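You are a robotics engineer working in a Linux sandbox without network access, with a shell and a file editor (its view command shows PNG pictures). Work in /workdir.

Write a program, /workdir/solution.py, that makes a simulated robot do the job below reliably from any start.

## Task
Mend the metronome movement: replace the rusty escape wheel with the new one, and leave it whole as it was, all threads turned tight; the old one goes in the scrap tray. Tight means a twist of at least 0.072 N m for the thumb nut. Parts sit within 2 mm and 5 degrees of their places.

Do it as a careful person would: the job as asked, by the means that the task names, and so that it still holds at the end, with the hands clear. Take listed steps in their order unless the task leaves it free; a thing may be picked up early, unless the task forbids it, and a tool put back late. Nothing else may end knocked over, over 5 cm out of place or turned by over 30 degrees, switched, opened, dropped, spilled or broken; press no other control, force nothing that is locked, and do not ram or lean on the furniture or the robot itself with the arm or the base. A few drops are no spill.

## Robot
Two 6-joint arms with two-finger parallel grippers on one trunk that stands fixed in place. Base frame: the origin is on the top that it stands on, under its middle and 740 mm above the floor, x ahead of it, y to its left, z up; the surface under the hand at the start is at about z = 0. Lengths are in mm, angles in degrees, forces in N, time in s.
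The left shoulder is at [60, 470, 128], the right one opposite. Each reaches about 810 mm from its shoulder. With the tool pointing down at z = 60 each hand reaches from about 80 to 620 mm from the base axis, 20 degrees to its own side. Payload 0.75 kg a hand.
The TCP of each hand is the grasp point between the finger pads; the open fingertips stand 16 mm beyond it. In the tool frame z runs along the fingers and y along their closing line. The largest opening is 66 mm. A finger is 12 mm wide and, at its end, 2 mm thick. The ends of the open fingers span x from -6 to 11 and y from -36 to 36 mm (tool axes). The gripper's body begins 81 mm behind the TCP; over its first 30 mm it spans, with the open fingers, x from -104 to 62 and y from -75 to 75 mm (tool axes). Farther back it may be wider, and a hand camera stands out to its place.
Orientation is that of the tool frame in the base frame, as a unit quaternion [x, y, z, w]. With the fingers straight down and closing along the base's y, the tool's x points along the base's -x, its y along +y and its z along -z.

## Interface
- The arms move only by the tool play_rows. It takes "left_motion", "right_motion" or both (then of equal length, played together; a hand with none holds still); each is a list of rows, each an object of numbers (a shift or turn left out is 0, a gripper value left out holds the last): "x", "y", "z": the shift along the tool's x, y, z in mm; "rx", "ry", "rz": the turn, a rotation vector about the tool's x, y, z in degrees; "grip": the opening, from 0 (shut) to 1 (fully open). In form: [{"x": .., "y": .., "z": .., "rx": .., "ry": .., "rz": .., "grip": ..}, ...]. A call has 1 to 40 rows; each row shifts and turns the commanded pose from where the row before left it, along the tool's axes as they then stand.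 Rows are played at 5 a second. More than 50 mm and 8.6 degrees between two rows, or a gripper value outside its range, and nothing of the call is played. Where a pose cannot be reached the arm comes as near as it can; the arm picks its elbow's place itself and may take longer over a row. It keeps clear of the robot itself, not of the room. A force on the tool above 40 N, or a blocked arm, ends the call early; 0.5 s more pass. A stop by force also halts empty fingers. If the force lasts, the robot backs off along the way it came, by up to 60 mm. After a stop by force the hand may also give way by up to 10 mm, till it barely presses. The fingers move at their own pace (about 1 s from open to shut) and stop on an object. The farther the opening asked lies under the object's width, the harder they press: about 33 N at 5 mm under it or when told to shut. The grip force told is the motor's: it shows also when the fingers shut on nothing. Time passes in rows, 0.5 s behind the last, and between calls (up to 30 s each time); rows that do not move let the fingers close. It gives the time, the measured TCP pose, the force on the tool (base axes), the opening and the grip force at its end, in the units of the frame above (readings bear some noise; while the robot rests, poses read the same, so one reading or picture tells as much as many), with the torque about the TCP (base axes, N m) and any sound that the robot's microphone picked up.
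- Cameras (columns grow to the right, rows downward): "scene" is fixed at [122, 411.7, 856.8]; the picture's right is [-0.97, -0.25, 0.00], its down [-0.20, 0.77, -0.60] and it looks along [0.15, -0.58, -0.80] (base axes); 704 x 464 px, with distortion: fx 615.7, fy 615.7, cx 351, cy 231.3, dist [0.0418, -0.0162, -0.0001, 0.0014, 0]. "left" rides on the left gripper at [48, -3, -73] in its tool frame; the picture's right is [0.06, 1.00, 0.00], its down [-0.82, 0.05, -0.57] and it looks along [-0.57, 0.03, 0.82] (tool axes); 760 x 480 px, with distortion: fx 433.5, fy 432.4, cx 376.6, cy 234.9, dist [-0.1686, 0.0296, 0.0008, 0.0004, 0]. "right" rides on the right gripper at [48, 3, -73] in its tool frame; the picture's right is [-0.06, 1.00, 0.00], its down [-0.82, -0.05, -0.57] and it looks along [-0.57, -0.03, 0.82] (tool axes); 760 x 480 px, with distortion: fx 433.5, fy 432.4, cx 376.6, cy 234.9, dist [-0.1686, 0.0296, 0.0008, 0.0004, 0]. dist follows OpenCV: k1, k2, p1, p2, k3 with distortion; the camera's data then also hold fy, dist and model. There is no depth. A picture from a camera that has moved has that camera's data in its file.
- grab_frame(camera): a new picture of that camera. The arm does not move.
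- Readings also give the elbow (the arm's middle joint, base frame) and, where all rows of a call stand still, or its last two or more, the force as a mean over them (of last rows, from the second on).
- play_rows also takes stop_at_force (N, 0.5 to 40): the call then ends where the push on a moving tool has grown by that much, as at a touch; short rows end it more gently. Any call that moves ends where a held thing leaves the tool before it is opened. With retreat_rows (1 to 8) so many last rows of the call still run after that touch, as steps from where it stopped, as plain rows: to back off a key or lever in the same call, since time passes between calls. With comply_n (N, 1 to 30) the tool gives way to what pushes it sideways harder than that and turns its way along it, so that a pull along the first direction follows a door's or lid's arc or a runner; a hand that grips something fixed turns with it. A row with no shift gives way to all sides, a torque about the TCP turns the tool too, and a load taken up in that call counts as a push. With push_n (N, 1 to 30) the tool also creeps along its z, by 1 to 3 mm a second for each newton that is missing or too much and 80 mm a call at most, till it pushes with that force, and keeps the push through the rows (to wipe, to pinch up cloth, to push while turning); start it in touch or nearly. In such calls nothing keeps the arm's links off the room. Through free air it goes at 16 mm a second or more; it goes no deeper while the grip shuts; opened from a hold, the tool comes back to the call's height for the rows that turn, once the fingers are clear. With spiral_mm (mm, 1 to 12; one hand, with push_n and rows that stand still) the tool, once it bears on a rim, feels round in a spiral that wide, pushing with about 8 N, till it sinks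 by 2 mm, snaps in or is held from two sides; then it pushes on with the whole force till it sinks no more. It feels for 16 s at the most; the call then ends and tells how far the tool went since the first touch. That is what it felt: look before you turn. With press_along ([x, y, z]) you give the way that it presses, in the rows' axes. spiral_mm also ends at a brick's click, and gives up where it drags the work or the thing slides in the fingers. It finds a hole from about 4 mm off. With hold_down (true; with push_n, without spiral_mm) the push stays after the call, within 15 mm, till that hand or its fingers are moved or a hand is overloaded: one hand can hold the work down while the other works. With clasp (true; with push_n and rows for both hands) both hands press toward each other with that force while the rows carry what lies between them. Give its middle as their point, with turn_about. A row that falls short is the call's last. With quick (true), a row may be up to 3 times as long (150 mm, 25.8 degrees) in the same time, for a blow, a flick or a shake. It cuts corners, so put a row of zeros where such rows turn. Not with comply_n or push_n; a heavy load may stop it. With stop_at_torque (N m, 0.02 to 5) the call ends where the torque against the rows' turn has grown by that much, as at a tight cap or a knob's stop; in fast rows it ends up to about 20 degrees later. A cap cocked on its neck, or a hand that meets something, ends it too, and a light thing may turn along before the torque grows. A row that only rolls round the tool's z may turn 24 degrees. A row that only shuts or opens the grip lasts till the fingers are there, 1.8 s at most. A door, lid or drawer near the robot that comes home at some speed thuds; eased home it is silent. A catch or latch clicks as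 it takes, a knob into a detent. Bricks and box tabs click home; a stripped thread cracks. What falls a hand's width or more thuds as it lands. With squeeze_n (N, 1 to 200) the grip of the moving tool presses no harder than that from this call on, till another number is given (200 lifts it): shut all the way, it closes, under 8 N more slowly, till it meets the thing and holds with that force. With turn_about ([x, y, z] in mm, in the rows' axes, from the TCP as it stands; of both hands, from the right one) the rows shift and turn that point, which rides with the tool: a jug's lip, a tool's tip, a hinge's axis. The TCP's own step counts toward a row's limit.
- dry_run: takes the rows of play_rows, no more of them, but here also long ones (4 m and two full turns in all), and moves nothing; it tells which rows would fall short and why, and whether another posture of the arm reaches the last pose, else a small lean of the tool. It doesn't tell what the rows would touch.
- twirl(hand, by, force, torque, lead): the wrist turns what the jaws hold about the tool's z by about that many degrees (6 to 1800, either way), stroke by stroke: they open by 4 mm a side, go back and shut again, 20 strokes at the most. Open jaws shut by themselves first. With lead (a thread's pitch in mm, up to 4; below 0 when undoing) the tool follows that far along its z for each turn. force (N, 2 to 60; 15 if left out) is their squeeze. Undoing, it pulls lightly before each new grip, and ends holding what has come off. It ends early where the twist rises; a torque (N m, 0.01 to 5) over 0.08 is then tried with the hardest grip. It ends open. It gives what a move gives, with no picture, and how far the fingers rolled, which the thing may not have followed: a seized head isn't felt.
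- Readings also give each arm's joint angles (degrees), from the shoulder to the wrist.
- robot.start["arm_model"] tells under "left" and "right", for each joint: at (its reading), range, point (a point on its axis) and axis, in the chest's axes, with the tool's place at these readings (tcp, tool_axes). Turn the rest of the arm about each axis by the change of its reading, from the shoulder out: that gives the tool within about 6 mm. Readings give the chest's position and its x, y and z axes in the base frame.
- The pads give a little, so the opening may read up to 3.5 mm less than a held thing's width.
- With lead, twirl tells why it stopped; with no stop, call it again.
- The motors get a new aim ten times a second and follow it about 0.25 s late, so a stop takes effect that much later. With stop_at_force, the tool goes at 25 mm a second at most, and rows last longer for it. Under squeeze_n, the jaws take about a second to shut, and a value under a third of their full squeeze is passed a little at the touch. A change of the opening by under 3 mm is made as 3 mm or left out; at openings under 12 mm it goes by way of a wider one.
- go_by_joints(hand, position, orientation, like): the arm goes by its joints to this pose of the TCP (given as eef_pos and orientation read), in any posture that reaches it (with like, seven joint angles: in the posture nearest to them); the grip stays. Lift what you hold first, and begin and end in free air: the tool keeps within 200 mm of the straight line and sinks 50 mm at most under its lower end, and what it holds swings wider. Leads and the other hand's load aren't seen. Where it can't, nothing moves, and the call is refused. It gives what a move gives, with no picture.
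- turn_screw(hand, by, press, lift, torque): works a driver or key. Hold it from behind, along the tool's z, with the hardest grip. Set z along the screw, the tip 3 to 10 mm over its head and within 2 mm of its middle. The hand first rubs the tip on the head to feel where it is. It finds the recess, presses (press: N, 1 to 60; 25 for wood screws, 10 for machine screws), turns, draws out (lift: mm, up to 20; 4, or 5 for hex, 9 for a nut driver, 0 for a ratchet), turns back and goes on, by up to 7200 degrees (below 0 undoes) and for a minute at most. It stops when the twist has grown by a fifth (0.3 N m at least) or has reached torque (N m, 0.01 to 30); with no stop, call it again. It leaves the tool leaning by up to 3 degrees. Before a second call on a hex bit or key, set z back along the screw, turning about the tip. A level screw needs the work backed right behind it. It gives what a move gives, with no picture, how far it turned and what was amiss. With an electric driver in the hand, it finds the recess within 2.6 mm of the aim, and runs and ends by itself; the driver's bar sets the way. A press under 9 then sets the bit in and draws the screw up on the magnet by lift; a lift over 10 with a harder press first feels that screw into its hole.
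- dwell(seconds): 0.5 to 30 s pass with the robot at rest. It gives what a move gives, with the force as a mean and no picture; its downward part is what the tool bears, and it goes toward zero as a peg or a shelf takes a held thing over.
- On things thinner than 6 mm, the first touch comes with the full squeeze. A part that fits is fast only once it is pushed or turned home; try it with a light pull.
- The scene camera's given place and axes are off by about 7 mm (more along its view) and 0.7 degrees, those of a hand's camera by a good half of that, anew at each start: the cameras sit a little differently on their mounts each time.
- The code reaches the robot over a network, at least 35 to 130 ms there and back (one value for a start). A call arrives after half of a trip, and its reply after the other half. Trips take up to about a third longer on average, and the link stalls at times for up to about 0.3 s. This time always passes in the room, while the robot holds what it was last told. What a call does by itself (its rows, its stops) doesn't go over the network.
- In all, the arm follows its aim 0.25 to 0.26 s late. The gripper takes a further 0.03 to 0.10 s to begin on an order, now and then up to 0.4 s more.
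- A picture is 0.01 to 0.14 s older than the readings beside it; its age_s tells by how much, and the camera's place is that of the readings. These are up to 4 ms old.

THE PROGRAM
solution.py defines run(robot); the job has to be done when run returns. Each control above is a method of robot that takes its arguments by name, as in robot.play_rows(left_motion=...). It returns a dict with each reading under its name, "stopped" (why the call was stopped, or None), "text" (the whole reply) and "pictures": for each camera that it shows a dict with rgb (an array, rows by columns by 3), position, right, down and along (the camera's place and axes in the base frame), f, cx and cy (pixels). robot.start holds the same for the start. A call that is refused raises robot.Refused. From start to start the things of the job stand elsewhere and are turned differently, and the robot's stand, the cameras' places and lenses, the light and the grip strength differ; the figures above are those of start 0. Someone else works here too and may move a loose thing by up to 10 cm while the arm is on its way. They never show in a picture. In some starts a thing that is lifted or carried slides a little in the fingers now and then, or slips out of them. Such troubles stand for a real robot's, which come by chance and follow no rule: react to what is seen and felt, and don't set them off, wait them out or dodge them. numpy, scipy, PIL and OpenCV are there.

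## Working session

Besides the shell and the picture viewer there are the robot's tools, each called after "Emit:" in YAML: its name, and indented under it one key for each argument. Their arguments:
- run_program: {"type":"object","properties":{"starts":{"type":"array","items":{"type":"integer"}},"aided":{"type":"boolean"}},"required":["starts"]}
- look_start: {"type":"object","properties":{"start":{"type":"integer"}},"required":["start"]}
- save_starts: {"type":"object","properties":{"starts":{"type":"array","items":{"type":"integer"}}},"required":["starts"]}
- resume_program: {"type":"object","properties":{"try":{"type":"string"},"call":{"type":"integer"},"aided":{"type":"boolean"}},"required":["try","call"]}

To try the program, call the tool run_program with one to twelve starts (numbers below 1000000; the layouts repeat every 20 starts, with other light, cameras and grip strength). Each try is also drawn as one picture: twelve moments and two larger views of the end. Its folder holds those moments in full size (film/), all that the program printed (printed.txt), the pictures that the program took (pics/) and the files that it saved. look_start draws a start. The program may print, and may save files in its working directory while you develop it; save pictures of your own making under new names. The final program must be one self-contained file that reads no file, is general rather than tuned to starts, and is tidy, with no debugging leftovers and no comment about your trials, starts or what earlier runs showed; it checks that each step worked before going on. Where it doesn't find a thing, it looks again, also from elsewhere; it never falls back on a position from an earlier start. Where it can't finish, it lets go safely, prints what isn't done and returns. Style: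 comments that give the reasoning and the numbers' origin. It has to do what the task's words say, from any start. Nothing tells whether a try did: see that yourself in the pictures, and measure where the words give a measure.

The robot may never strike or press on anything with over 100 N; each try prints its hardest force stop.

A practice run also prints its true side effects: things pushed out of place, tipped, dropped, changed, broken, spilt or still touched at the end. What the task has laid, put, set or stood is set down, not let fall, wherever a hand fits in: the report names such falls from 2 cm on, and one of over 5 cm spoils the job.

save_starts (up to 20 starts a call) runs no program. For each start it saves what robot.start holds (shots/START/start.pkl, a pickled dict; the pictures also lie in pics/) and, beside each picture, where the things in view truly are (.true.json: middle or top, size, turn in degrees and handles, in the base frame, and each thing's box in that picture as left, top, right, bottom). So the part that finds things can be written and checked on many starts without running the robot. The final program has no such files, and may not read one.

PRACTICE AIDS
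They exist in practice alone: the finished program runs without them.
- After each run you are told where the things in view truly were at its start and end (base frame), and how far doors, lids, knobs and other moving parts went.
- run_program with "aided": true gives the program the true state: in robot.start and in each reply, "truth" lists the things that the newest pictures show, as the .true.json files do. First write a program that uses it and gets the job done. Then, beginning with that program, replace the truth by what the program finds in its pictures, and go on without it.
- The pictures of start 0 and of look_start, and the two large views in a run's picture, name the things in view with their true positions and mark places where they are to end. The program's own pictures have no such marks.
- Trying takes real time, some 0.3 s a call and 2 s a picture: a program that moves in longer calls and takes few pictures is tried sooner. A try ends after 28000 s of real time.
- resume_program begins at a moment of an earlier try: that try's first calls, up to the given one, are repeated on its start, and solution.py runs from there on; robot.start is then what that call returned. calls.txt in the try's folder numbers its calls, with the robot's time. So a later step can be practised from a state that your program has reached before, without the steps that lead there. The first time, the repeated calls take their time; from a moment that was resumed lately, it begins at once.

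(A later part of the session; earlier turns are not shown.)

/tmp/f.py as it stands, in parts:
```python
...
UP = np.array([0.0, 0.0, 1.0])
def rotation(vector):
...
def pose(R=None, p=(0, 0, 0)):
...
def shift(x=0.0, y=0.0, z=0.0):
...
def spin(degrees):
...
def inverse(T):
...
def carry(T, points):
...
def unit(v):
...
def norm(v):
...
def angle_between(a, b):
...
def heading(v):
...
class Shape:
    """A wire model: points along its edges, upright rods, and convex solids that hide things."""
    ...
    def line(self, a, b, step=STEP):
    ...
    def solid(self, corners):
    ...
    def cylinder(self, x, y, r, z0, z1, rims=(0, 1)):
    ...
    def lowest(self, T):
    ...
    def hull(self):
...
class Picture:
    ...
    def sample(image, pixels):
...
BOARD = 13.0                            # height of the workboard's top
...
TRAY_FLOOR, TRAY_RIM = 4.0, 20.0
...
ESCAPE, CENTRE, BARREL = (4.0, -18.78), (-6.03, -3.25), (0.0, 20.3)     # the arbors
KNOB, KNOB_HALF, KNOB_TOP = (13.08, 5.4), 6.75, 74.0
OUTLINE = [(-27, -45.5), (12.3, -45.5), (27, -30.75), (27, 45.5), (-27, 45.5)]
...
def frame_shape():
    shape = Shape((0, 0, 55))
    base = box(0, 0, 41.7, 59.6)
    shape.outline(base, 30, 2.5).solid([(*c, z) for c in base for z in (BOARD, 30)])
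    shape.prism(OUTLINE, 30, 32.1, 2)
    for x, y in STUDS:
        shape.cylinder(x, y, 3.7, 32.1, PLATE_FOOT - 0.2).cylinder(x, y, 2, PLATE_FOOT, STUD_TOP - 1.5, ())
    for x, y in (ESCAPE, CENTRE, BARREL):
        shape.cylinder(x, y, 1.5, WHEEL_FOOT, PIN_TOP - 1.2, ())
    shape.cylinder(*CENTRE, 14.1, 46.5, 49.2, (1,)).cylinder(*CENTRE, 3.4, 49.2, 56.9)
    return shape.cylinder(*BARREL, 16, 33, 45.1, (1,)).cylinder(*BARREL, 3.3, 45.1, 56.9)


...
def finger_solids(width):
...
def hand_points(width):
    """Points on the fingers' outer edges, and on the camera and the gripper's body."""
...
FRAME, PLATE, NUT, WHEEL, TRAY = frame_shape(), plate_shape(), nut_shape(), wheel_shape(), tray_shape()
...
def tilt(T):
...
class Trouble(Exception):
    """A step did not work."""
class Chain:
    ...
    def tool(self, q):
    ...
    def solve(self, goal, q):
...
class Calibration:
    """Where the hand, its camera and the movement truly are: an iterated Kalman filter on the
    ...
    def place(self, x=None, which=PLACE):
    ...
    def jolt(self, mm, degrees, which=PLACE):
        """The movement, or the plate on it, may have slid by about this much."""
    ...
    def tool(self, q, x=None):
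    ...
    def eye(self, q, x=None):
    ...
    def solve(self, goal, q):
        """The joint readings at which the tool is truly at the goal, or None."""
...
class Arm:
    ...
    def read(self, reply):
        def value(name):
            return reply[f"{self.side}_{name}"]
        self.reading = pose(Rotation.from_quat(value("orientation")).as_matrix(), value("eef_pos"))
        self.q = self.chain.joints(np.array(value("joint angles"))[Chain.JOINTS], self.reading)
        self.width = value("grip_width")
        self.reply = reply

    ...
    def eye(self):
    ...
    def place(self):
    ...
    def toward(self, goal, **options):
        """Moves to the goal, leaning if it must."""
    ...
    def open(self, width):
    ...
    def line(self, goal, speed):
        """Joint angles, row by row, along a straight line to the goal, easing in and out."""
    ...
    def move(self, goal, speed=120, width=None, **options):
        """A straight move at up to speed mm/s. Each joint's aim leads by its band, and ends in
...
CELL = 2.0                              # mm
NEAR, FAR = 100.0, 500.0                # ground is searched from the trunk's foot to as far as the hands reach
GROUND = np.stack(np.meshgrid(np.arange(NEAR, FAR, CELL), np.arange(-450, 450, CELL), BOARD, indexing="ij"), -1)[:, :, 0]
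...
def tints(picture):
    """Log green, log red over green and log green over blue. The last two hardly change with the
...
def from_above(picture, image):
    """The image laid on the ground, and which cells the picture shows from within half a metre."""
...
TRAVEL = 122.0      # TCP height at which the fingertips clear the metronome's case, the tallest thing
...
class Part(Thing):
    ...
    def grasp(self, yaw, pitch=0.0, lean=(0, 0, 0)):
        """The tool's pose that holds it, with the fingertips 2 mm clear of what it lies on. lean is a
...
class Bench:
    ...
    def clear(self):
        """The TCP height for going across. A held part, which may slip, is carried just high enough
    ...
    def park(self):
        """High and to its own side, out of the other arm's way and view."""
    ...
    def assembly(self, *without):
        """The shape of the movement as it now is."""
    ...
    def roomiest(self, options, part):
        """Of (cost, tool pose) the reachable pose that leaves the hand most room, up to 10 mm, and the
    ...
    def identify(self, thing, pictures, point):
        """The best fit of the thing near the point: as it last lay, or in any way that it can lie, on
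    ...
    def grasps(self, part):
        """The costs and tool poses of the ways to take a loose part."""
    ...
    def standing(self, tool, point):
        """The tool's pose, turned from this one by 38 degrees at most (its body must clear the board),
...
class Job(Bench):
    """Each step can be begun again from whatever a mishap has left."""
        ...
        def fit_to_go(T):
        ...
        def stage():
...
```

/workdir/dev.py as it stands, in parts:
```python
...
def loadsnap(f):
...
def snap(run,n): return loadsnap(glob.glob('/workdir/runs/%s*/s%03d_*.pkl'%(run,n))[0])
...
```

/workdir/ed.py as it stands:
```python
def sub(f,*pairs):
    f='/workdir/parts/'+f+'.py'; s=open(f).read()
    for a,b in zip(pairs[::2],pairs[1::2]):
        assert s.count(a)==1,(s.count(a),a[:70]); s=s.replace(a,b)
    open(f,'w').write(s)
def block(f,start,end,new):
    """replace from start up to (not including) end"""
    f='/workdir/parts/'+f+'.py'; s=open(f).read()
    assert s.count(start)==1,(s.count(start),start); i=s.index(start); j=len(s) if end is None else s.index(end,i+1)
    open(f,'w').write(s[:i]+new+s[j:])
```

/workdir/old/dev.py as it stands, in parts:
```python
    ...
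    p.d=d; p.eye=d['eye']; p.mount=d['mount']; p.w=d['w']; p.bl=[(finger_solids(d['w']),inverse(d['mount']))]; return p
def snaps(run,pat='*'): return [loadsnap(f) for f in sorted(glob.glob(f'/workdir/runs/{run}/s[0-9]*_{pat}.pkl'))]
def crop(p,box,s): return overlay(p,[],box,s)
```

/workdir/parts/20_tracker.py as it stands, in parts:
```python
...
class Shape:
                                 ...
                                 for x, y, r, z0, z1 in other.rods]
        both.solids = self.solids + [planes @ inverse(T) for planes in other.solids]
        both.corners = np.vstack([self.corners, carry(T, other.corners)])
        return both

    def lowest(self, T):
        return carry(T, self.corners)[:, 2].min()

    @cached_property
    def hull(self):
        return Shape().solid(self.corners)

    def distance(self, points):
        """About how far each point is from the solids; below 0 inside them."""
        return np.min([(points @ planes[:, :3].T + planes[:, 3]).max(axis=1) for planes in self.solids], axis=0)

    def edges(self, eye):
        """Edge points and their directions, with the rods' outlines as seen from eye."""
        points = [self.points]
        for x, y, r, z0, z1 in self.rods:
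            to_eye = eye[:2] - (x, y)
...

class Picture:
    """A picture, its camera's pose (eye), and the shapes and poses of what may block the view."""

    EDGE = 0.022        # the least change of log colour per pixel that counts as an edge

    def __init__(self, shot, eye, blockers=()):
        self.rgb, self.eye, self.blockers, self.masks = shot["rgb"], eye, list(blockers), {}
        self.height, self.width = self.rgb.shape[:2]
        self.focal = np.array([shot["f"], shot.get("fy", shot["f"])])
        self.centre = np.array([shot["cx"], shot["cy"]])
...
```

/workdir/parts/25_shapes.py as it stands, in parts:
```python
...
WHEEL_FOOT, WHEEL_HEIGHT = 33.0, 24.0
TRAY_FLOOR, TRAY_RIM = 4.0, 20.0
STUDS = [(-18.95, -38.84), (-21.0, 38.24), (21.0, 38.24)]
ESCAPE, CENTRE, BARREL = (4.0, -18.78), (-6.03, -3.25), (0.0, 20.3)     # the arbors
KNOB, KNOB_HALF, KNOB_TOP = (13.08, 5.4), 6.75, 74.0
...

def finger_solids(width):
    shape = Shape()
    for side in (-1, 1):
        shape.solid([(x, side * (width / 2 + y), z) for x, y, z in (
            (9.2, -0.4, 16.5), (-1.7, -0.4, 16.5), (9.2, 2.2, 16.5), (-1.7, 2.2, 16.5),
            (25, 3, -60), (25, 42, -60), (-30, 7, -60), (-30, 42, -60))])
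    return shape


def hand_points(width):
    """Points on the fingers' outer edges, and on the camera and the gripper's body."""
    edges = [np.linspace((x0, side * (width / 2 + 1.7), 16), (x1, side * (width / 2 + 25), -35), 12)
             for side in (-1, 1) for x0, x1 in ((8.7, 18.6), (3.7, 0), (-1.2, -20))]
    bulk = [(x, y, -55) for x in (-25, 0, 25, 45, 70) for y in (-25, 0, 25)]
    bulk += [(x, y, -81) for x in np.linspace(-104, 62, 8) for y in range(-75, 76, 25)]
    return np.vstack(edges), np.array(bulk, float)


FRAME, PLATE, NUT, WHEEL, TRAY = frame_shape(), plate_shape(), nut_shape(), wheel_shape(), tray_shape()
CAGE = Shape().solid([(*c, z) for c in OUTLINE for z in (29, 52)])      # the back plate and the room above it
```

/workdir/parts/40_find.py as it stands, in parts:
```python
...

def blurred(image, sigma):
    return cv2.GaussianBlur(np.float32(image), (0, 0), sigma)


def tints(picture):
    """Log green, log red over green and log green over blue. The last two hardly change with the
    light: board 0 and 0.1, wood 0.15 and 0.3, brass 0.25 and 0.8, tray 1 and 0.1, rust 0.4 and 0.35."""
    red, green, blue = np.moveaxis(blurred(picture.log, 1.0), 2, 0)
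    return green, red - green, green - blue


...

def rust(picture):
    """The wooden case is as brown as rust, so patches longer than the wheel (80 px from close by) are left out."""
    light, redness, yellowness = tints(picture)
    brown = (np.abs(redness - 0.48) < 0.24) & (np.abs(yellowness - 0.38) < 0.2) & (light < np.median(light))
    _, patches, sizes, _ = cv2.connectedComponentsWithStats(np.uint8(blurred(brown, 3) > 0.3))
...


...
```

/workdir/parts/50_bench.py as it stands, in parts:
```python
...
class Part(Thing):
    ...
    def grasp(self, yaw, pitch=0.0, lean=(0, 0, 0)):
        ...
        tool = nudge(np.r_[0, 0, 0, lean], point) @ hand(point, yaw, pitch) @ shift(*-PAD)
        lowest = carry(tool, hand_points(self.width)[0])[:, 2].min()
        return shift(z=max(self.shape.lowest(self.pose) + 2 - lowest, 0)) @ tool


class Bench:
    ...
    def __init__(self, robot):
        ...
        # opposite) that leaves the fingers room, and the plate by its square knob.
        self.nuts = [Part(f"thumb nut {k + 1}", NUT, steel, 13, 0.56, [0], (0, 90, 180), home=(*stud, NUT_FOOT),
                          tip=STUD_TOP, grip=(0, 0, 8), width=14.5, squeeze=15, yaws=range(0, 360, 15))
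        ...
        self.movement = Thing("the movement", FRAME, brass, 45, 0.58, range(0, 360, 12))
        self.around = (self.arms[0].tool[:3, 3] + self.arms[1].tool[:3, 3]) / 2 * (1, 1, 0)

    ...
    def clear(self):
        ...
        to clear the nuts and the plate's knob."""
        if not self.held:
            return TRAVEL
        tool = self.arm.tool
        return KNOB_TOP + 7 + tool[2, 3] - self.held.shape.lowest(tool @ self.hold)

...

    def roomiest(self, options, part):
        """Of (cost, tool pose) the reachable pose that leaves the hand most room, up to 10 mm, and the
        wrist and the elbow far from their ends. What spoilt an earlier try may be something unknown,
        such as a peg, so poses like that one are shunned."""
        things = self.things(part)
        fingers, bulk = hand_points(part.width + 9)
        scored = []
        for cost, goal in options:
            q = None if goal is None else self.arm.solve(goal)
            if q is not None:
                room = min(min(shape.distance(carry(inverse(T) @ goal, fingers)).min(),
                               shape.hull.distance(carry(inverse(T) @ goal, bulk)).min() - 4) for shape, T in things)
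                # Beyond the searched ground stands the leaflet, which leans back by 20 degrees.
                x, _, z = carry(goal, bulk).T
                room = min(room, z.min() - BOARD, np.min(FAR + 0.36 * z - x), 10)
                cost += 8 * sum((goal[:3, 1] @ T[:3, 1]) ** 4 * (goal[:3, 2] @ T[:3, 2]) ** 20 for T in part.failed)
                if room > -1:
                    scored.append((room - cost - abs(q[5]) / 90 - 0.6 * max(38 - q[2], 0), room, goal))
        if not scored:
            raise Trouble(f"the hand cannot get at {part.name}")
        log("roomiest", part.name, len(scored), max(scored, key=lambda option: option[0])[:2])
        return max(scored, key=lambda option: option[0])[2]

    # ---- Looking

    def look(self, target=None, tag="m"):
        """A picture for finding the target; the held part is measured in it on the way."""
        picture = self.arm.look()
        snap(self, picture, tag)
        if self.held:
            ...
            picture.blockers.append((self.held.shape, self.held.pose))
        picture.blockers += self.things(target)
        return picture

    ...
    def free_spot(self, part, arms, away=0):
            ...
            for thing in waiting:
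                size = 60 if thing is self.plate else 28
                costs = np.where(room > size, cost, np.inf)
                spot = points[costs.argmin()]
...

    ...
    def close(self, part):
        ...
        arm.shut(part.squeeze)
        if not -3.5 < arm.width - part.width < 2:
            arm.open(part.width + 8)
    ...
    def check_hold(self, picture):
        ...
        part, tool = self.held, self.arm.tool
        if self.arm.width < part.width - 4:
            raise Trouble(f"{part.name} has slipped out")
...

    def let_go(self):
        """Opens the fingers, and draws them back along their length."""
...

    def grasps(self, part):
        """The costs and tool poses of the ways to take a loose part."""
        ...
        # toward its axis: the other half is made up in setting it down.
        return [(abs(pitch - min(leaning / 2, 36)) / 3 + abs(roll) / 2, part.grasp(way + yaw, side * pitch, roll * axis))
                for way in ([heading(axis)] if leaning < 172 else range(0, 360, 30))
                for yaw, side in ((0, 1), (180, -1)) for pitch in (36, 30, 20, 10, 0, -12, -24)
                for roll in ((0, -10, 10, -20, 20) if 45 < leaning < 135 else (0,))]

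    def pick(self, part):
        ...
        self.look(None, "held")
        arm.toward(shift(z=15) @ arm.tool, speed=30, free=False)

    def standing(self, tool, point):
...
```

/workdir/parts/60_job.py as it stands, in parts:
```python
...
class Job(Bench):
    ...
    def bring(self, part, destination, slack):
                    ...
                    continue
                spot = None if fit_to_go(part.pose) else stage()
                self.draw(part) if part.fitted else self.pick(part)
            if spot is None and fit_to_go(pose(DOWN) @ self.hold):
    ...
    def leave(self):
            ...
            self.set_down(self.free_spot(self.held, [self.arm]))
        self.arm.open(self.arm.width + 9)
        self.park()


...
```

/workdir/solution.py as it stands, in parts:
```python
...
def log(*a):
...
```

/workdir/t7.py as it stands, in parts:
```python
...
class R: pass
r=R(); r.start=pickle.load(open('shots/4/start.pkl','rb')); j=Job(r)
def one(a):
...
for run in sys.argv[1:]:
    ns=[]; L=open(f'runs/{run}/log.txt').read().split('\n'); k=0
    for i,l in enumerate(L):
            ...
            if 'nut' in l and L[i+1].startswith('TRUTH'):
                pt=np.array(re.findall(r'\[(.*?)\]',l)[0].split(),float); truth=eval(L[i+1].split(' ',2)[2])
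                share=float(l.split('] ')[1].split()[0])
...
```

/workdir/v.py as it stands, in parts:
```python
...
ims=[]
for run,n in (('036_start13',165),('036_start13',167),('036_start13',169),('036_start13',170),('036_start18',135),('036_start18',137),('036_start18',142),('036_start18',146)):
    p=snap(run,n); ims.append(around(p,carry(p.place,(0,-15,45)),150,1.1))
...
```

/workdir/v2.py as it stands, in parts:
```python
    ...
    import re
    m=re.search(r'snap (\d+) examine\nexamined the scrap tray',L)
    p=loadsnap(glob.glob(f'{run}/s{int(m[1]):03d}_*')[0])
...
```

```bash
cd /workdir && python - <<'E'
from ed import *
sub('20_tracker','''    def distance(self, points):''','''    @cached_property
    def samples(self):
        return np.vstack([self.points, self.corners])

    def distance(self, points):''',
'''class Picture:
    """A picture, its''','''def clearance(a, b):
    """About how far apart two (shape, pose) are; below 0 if they overlap."""
    return min(shape.distance(carry(inverse(T) @ U, other.samples)).min() for (shape, T), (other, U) in ((a, b), (b, a)))


class Picture:
    """A picture, its''')
block('25_shapes','def finger_solids(width):','FRAME, PLATE, NUT','''def finger_solids(width):
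    """The room that the fingers take up: two wedges."""
    shape = Shape()
    for side in (-1, 1):
        tip, root = ([(x, side * (width / 2 + y), z) for x, y in corners] for z, corners in (
            (16.5, ((9.2, -0.4), (-1.7, -0.4), (9.2, 2.2), (-1.7, 2.2))), (-60, ((25, 3), (-30, 7), (25, 40), (-30, 40)))))
        shape.solid(tip + root)
        for a, b in zip(tip, root):
            shape.line(a, b, 2.5)
    return shape


# Points on the hand's camera and on the gripper's body, in the tool's frame.
BULK = np.array([(x, y, -55) for x in (-25, 0, 25, 45, 70) for y in (-25, 0, 25)]
                + [(x, y, z) for x in np.linspace(-104, 62, 8) for y in range(-75, 76, 25) for z in (-81, -111)])
''')
sub('25_shapes','TRAY_FLOOR, TRAY_RIM = 4.0, 20.0\n','TRAY_FLOOR, TRAY_RIM = 4.0, 20.0\nCASE_TOP = 103.0                        # of the metronome\'s wooden case, which lies on the board\n')
sub('40_find','board 0 and 0.1, wood 0.15 and 0.3, brass 0.25 and 0.8, tray 1 and 0.1, rust 0.4 and 0.35."""',
'''board 0 and 0.1, table 0.15 and 0.3, brass 0.25 and 0.8, tray 1 and 0.1, case 0.6 and 0.4,
    rust 0.4 and 0.35."""''',
'''def rust(picture):''','''def mahogany(picture):
    _, redness, yellowness = tints(picture)
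    return (redness > 0.4) & (np.abs(yellowness - 0.42) < 0.2)


def rust(picture):''')
sub('50_bench','''        lowest = carry(tool, hand_points(self.width)[0])[:, 2].min()
        return shift(z=max(self.shape.lowest(self.pose) + 2 - lowest, 0)) @ tool''',
'''        return shift(z=max(self.shape.lowest(self.pose) + 1.5 - finger_solids(self.width).lowest(tool), 0)) @ tool''',
'0.56, [0], (0, 90, 180), home','0.56, [0], (0, 50, 90, 180), home',
'''        self.around = (self.arms[0]''','''        self.case = np.zeros(GROUND.shape[:2])  # each cell's votes for having the wooden case on it
        self.around = (self.arms[0]''',
'''        picture.blockers += self.things(target)
''','''        if self.arm.tool[2, 3] > TRAVEL:
            cells, shown = from_above(picture, mahogany(picture))
            self.case = np.clip(self.case + shown * (2 * cells - 1), -2, 2)
        picture.blockers += self.things(target)
''',
'''        arm.toward(shift(z=15) @ arm.tool, speed=30, free=False)
''','''        step = self.way_out()
        if norm(step):
            arm.move(shift(*step + 2 * UP) @ arm.tool, 15, free=False)
        arm.toward(shift(z=15) @ arm.tool, speed=30, free=False)

    def way_out(self):
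        """The level step, if any, after which the held part rises clear. A wheel that has fallen into
        the movement may lie partly under the centre wheel, and would lift that off its pin."""
        part, movement = self.held, (self.assembly(), self.arm.place)
        moving = [(part.shape, part.pose), (finger_solids(part.width), self.arm.tool)]

        def overlap(step):
            path = [step * k / 3 + 2 * UP for k in (1, 2, 3)] + [step + z * UP for z in range(5, 30, 3)]
            return sum(max(-clearance(movement, (shape, shift(*p) @ T)), 0) for p in path for shape, T in moving)
        if overlap(0 * UP) < 1:
            return 0 * UP
        steps = [rotation((0, 0, way)) @ (mm, 0, 0) for way in range(0, 360, 20) for mm in (5, 10, 16)]
        return min([0 * UP] + steps, key=lambda step: overlap(step) + norm(step) / 8)
''',
'''                size = 60 if thing is self.plate else 28
''','''                size = (60 if thing is self.plate else 28) * (1 if count < 8 else 0.75)
''')
block('50_bench','    def roomiest(self','    # ---- Looking','''    def roomiest(self, options, part):
        """Of (cost, tool pose) the reachable pose that leaves the hand most room, up to 10 mm, and the
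        wrist and the elbow far from their ends. Under 2 mm of room, a touch is likely. What spoilt an
        earlier try may be something unknown, such as a peg, so poses like that one are shunned."""
        things, fingers = self.things(part), finger_solids(part.width + 9)
        case = cv2.morphologyEx(np.uint8(self.case > 0), cv2.MORPH_OPEN, np.ones((15, 15)))     # wider than a wheel
        from_case = CELL * cv2.distanceTransform(1 - case, cv2.DIST_L2, 5)
        scored = []
        for cost, goal in options:
            q = None if goal is None else self.arm.solve(goal)
            if q is None:
                continue
            bulk = carry(goal, BULK)
            x, _, z = bulk.T
            room = min(10, z.min() - BOARD,
                       np.min(FAR + 0.36 * z - x),      # the leaflet leans back by 20 degrees beyond the ground
                       np.min(np.maximum(Picture.sample(from_case, cell(bulk))[0], z - CASE_TOP)),
                       *(shape.hull.distance(carry(inverse(T), bulk)).min() - 4 for shape, T in things),
                       *(clearance(thing, (fingers, goal)) for thing in things))
            cost += 8 * sum((goal[:3, 1] @ T[:3, 1]) ** 4 * (goal[:3, 2] @ T[:3, 2]) ** 20 for T in part.failed)
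            cost += 5 * max(2 - room, 0) + abs(q[5]) / 90 + 0.6 * max(38 - q[2], 0)
            if room > -1.5:
                scored.append((room - cost, room, goal))
        if not scored:
            raise Trouble(f"the hand cannot get at {part.name}")
        log("roomiest", part.name, len(scored), max(scored, key=lambda option: option[0])[:2])
        return max(scored, key=lambda option: option[0])[2]

''')
sub('40_find','''def blurred(image, sigma):''','''def cell(points):
    """Where the points lie in an image of the ground, as a row of its pixels."""
    return (points - GROUND[0, 0])[None, :, 1::-1] / CELL


def blurred(image, sigma):''')
sub('60_job','''        if not self.held:
            arm.open(arm.width + 9)
        arm.calibration.jolt(2, 2)
''','''        if not self.held:
            self.withdraw()
        arm.calibration.jolt(2, 2)
''','''        self.arm.open(self.arm.width + 9)
        self.park()
''','''        self.withdraw()
        self.park()
''','''                spot = None if fit_to_go(part.pose) else stage()
''','''                spot = None if fit_to_go(part.pose if part.round else np.eye(4)) else stage()
''')
block('50_bench','    def let_go(self):','    def grasps(self','''    def withdraw(self):
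        """Opens the fingers if they are shut, and draws them back along their length."""
        arm = self.arm
        if arm.squeezing:
            arm.open(arm.width + 8.5)
        if arm.tool[2, 3] < TRAVEL - 10:
            arm.toward(arm.tool @ shift(z=-24), speed=40)

    def let_go(self):
        self.held.pose, self.held = self.arm.tool @ self.hold, None
        self.withdraw()

''')
E
grep -n "grip_force" runs/034_start23/calls.txt | head -3; grep -E "^turn" runs/034_start23/log.txt | awk '{print $10}' | sort -n | awk 'NR==1{print} END{print}'; grep -E "^turn" runs/034_start23/log.txt | head -3; grep -E "^hold" runs/034_start23/log.txt | awk '{print $2,$3,$4,$5}' | sort | uniq -c | sort -k2 | awk '{printf "%s %s %s %s;",$2,$3,$4,$5}'
```

```text
7.9
28.5
turn thumb nut 3 -163.004 162.412 False w 13.2 22.7 [-0.01, -0.13, -0.07]
turn thumb nut 3 -162.853 162.604 False w 13.0 26.2 [0.27, 0.12, -0.02]
turn thumb nut 3 -163.107 162.407 False w 13.0 23.4 [0.13, -0.05, -0.05]
the front plate 13.2;the front plate 13.3;the new wheel 22.1;the rusty wheel 21.8;the rusty wheel 22.1;thumb nut 1 13.3;thumb nut 1 14.1;thumb nut 1 14.2;thumb nut 2 13.3;thumb nut 2 13.7;thumb nut 2 13.9;thumb nut 2 14.2;thumb nut 3 13.9;thumb nut 3 14.1;
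```

```bash
cd /workdir && python - <<'E'
from ed import *
sub('50_bench','''        if arm.squeezing:
            arm.open(arm.width + 8.5)''','''        if arm.squeeze > 2:
            arm.open(arm.width + 9)''')
sub('30_arm','''        self.width = value("grip_width")
''','''        self.width, self.squeeze = value("grip_width"), value("grip_force")
''')
E
python final.py /tmp/f.py; cat > t8.py <<'E'
# replays grasp choice + way out from checkpoints' snaps with the truth pose from the log
from dev import *
import re
class R: pass
r=R(); r.start=pickle.load(open('shots/4/start.pkl','rb'))
def load(f):
    class U(pickle.Unpickler):
        def persistent_load(self,k): return r if k=='robot' else globals()[k]
    return U(open(f,'rb')).load()
for run,ck,n in (('036_start7','ck_dropping_2_2',43),('036_start7',None,133),('036_start17',None,164),('036_start18',None,137),('036_start18',None,159),('036_start10',None,121),('036_start10',None,98),('036_start13',None,167)):
    j=load(sorted(glob.glob(f'runs/{run}/ck_dropping_*_2.pkl'))[0]); j.case=np.zeros(GROUND.shape[:2]); part=j.held; j.held=None
    t0=time.time()
    for f in sorted(glob.glob(f'runs/{run}/s[0-9]*')):
        if int(f.split('/s')[-1][:3])>=n: break
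        if 'tour' in f or 'examine' in f:
            p=loadsnap(f); cells,shown=from_above(p,mahogany(p)); j.case=np.clip(j.case+shown*(2*cells-1),-2,2)
    p=snap(run,n); j.arm=[a for a in j.arms if a.side==p.d['side']][0]
    j.arm.calibration.x[Calibration.PLACE]=*p.place[:2,3],heading(p.place[:3,0]); j.movement.pose=j.arm.place
    L=open(f'runs/{run}/log.txt').read(); L=L[:L.index(f'snap {n} ')]
    ex=[l for l in L.split('\n') if l.startswith('examined') and 'tray' not in l][-1]; ns=[int(x) for x in re.findall(r'snap (\d+) examine',L)[-2:]]
    pt=np.array(re.findall(r'\[(.*?)\]',ex)[0].split(),float)
    ps=[snap(run,k) for k in ns]; part.pose=None
    for q in ps: q.blockers+=j.things(part)
    f=j.identify(part,ps,pt); part.pose=f.T; part.failed=[]
    def log(*a): print('  ',re.sub(r'np.float64|(?<=\.\d)\d+','',str(a[2:])),end='')
    c=GROUND[cv2.morphologyEx(np.uint8(j.case>0),cv2.MORPH_OPEN,np.ones((15,15)))>0]
    print(run,n,'share %.2f'%f.share,f.T[:3,3].round(),'tilt %.0f'%tilt(f.T),'case',(c.min(0)[:2],c.max(0)[:2]) if len(c) else None,end='')
    t0=time.time()
    try: T=j.roomiest(j.grasps(part),part)
    except Trouble as t: print(t); continue
    z=-T[:3,2]; print(' lean %.0f to %.0f cam %.0f'%(angle_between(z,UP),heading(z),heading(T[:3,0])),'%.1fs'%(time.time()-t0),end='')
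    j.held=part; j.arm.q=j.arm.solve(T); t0=time.time(); print(' out',j.way_out().round(),'%.1fs'%(time.time()-t0))
    def log(*a): pass
E
python t8.py
```

```text
undefined set()
unused {'run', '_'}
unused attrs {'matched'}
lines 1924 long [(202, 121), (465, 123), (949, 121), (997, 123), (1144, 122), (1506, 121)]
036_start7 43 share 0.74 [320. 105.  67.] tilt 90 case (array([ 266., -390.]), array([ 484., -154.])) lean 41 to 173 cam 32 0.2s out [0. 0. 0.] 0.0s
036_start7 133 share 0.89 [314. 128.  31.] tilt 0 case (array([ 268., -390.]), array([ 492., -154.])) lean 16 to 90 cam 90 0.3s out [0. 0. 0.] 0.0s
036_start17 164 share 0.59 [ 303. -136.   21.] tilt 87 case (array([ 298., -450.]), array([ 498., -252.])) lean 0 to -180 cam -95 0.2s out [0. 0. 0.] 0.0s
036_start18 137 share 0.68 [294. -48.  35.] tilt 67 case (array([ 310., -342.]), array([ 406., -254.])) lean 34 to -136 cam -176 0.2s out [-15.  -5.   0.] 0.9s
036_start18 159 share 0.59 [347.  -1.  27.] tilt 66 case (array([ 310., -342.]), array([ 406., -254.]))the hand cannot get at the rusty wheel
036_start10 121 share 0.69 [294. -85.  16.] tilt 67 case (array([ 302., -442.]), array([ 498., -204.])) lean 20 to -62 cam -62 0.3s out [0. 0. 0.] 0.0s
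036_start10 98 share 0.65 [226.  32.  16.] tilt 67 case (array([ 310., -450.]), array([ 498., -204.])) lean 20 to 18 cam -162 0.2s out [0. 0. 0.] 0.0s
036_start13 167 share 0.67 [299.  62.  36.] tilt 67 case (array([ 290., -336.]), array([ 492., -152.])) lean 30 to -103 cam 77 0.2s out [-8.  6.  0.] 0.8s
```

```bash
cd /workdir && python - <<'E'
from ed import *
block('50_bench','    def way_out(self):','    def standing(self','''    def way_out(self):
        """A wheel that has fallen into the movement may lie partly under the centre wheel, and would
        lift that off its pin. Gives the level step, if any, that frees it with the least brushing."""
        part, place = self.held, self.arm.place
        moving = [(part.shape, part.pose), (finger_solids(part.width), self.arm.tool)]

        def hooked(step):
            points = carry(inverse(place) @ shift(*step) @ part.pose, part.shape.samples)
            return np.any((np.linalg.norm(points[:, :2] - CENTRE, axis=1) < 15.5) & (points[:, 2] < 48))

        def brushing(step):
            return norm(step) / 4 + sum(max(-clearance((FRAME, place), (shape, shift(*step * s + 2 * UP) @ T)), 0)
                                        for s in (0.25, 0.5, 0.75, 1) for shape, T in moving)
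        steps = [rotation((0, 0, way)) @ (mm, 0, 0) for mm in range(4, 25, 4) for way in range(0, 360, 15)]
        return min((step for step in steps if hooked(0 * UP) and not hooked(step)), key=brushing, default=0 * UP)

''')
E
python t8.py | cut -c1-20,60- | tail -5; cat > t9.py <<'E'
# how often is a fallen part beyond all grasps?
from dev import *
class R: pass
r=R(); r.start=pickle.load(open('shots/4/start.pkl','rb')); j=Job(r); j.arm.calibration.x[Calibration.PLACE]=300,70,0; j.movement.pose=j.arm.place
rng=np.random.default_rng(0)
res=[]
def log(*a): res.append(a[3][1])
for name,part,tilts in (('wheel',j.old,(66,66,180,0)),('nut',j.nuts[0],(0,90,90,180,50))):
    for p in j.parts: p.fitted=p is not part and p is not j.new and name=='nut'
    res.clear(); bad=[]; N=0
    while N<120:
        T=spin(rng.uniform(0,360))@pose(rotation((0,rng.choice(tilts),0))); c=rng.uniform(-1,1,2)*(55,72)
        inside=abs(c[0])<41 and abs(c[1])<59; back=abs(c[0])<27 and abs(c[1])<45
        g=(60 if name=='nut' else 32.1) if back else 30 if inside else 13
        T[:3,3]=np.r_[c+(300,70),g+.1-part.shape.lowest(T)]-(T[:3,:3]@part.grip)*(1,1,0)
        if clearance((j.assembly(),j.arm.place),(part.shape,T))<0: continue
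        N+=1; part.pose=T
        try: j.roomiest(j.grasps(part),part)
        except Trouble: bad.append((int(tilt(T)),g,*c.round()))
    print(name,'none',len(bad),'of',N,'room<0',np.sum(np.array(res)<0),'room<2',np.sum(np.array(res)<2),str(bad).replace('np.float64','')[:900])
E
python t9.py
```

```text
036_start18 137 sharrray([ 310., -342.]), array([ 406., -254.])) lean 34 to -136 cam -176 0.2s out [-23.  -6.   0.] 0.3s
036_start18 159 sharrray([ 310., -342.]), array([ 406., -254.]))the hand cannot get at the rusty wheel
036_start10 121 sharrray([ 302., -442.]), array([ 498., -204.])) lean 20 to -62 cam -62 0.2s out [0. 0. 0.] 0.0s
036_start10 98 shareray([ 310., -450.]), array([ 498., -204.])) lean 20 to 18 cam -162 0.2s out [0. 0. 0.] 0.0s
036_start13 167 sharrray([ 290., -336.]), array([ 492., -152.])) lean 30 to -103 cam 77 0.3s out [-23.   6.   0.] 0.3s
wheel none 5 of 120 room<0 0 room<2 0 [(65, 13, (-9.0), (-68.0)), (65, 13, (-17.0), (71.0)), (65, 13, (-53.0), (-10.0)), (65, 13, (51.0), (-6.0)), (65, 13, (-44.0), (71.0))]
nut none 21 of 120 room<0 0 room<2 0 [(50, 30, (8.0), (-53.0)), (89, 13, (21.0), (71.0)), (89, 30, (-37.0), (3.0)), (89, 30, (-37.0), (-51.0)), (50, 13, (-43.0), (-67.0)), (89, 13, (52.0), (-46.0)), (50, 30, (-19.0), (50.0)), (89, 30, (35.0), (-26.0)), (89, 13, (-13.0), (70.0)), (50, 30, (37.0), (-25.0)), (50, 13, (-50.0), (-25.0)), (89, 13, (-52.0), (-43.0)), (89, 30, (36.0), (35.0)), (50, 60, (-4.0), (7.0)), (50, 13, (50.0), (-64.0)), (89, 30, (-37.0), (32.0)), (89, 30, (-37.0), (11.0)), (50, 13, (-51.0), (-5.0)), (89, 30, (-37.0), (-4.0)), (89, 30, (-40.0), (23.0)), (89, 13, (47.0), (31.0))]/workdir/parts/50_bench.py:137: RuntimeWarning: overflow encountered in multiply
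  from_case = CELL * cv2.distanceTransform(1 - case, cv2.DIST_L2, 5)
```

```bash
cd /workdir && python - <<'E'
from ed import *
sub('50_bench','from_case = CELL * cv2.distanceTransform(1 - case, cv2.DIST_L2, 5)','from_case = CELL * np.minimum(cv2.distanceTransform(1 - case, cv2.DIST_L2, 5), 50)',
'''        steps = [rotation((0, 0, way)) @ (mm, 0, 0) for mm in range(4, 25, 4) for way in range(0, 360, 15)]
''','''        away = unit((part.middle - carry(place, (*CENTRE, 0))) * (1, 1, 0))
        steps = [rotation((0, 0, turn)) @ away * mm for mm in range(3, 22, 3) for turn in range(-40, 41, 10)]
''',
'''        return [(abs(pitch - min(leaning / 2, 36)) / 3 + abs(roll) / 2, part.grasp(way + yaw, side * pitch, roll * axis))
                for way in ([heading(axis)] if leaning < 172 else range(0, 360, 30))
                for yaw, side in ((0, 1), (180, -1)) for pitch in (36, 30, 20, 10, 0, -12, -24)
                for roll in ((0, -10, 10, -20, 20) if 45 < leaning < 135 else (0,))]
''','''        lying = 45 < leaning < 135
        ways = [(abs(pitch - min(leaning / 2, 36)) / 3 + abs(roll) / 2, part.grasp(way + yaw, side * pitch, roll * axis))
                for way in ([heading(axis)] if leaning < 172 else range(0, 360, 30))
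                for yaw, side in ((0, 1), (180, -1)) for pitch in (36, 30, 20, 10, 0, -12, -24)
                for roll in (0, -10, 10, -20, 20)[:5 if lying else 1]]
        if lying and part in self.nuts:     # one that has rolled against something can be had by its two faces
            ways += [(20, part.grasp(heading(axis) + yaw, pitch)) for yaw in (90, -90) for pitch in (0, -12, -24, 20)]
        return ways
''','if not -3.5 < arm.width - part.width < 2:','if not -5 < arm.width - part.width < 2:','if self.arm.width < part.width - 4:','if self.arm.width < part.width - 5.5:')
sub('60_job','arm.width < part.width - 4','arm.width < part.width - 5.5')
E
python t8.py | cut -c1-20,60- | tail -5; python t9.py
```

```text
036_start18 137 sharrray([ 310., -342.]), array([ 406., -254.])) lean 34 to -136 cam -176 0.2s out [-19. -10.   0.] 0.2s
036_start18 159 sharrray([ 310., -342.]), array([ 406., -254.]))the hand cannot get at the rusty wheel
036_start10 121 sharrray([ 302., -442.]), array([ 498., -204.])) lean 20 to -62 cam -62 0.2s out [0. 0. 0.] 0.0s
036_start10 98 shareray([ 310., -450.]), array([ 498., -204.])) lean 20 to 18 cam -162 0.2s out [0. 0. 0.] 0.0s
036_start13 167 sharrray([ 290., -336.]), array([ 492., -152.])) lean 30 to -103 cam 77 0.2s out [-13. -16.   0.] 0.3s
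wheel none 5 of 120 room<0 0 room<2 0 [(65, 13, (-9.0), (-68.0)), (65, 13, (-17.0), (71.0)), (65, 13, (-53.0), (-10.0)), (65, 13, (51.0), (-6.0)), (65, 13, (-44.0), (71.0))]
nut none 12 of 120 room<0 0 room<2 0 [(50, 30, (8.0), (-53.0)), (89, 30, (-37.0), (3.0)), (89, 13, (52.0), (-46.0)), (50, 30, (-19.0), (50.0)), (89, 13, (-13.0), (70.0)), (50, 13, (-50.0), (-25.0)), (89, 30, (-37.0), (32.0)), (89, 30, (-37.0), (11.0)), (50, 13, (-51.0), (-5.0)), (89, 30, (-37.0), (-4.0)), (89, 30, (-40.0), (23.0)), (89, 13, (47.0), (31.0))]
```

```bash
cd /workdir && python - <<'E'
from ed import *
block('50_bench','        step = self.way_out()','    def standing(self','''        # A wheel that has fallen into the movement may lie partly under the centre wheel, and would
        # lift that off its pin; it is first slid out.
        axis = carry(arm.place, (*CENTRE, 0))
        points = carry(part.pose, part.shape.samples) - axis
        under = CENTRE_RADIUS + 1 - np.linalg.norm(points[points[:, 2] < CENTRE_UNDER, :2], axis=1).min(initial=np.inf)
        if under > 0:
            away = unit((part.middle - axis) * (1, 1, 0)) + 0.4 * UP
            arm.move(shift(*(under + 4) * away) @ arm.tool, 15, free=False)
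        arm.toward(shift(z=15) @ arm.tool, speed=30, free=False)

''')
sub('50_bench','if room > -1.5:','if room > -4:')
sub('25_shapes','shape.cylinder(*CENTRE, 14.1, 46.5, 49.2, (1,))','shape.cylinder(*CENTRE, CENTRE_RADIUS, CENTRE_UNDER, 49.2, (1,))',
'KNOB, KNOB_HALF','CENTRE_RADIUS, CENTRE_UNDER = 14.1, 46.5                                # the centre wheel\'s disc\nKNOB, KNOB_HALF'.replace('KNOB, KNOB_HALF','KNOB, KNOB_HALF')) if False else None
E
python - <<'E'
import sys; sys.path.insert(0,'/workdir')
from ed import *
sub('25_shapes','shape.cylinder(*CENTRE, 14.1, 46.5, 49.2, (1,))','shape.cylinder(*CENTRE, CENTRE_RADIUS, CENTRE_UNDER, 49.2, (1,))',
'KNOB, KNOB_HALF, KNOB_TOP =','CENTRE_RADIUS, CENTRE_UNDER = 14.1, 46.5                                # the centre wheel\'s disc\nKNOB, KNOB_HALF, KNOB_TOP =')
E
python final.py /tmp/f.py; python t9.py | cut -c1-400; python build.py harness.py h1.py
```

```text
undefined set()
unused {'_', 'run'}
unused attrs {'matched'}
lines 1920 long [(202, 121), (466, 123), (950, 121), (998, 123), (1145, 122), (1508, 121)]
wheel none 0 of 120 room<0 0 room<2 0 []
nut none 1 of 120 room<0 0 room<2 0 [(89, 13, (47.0), (31.0))]
```

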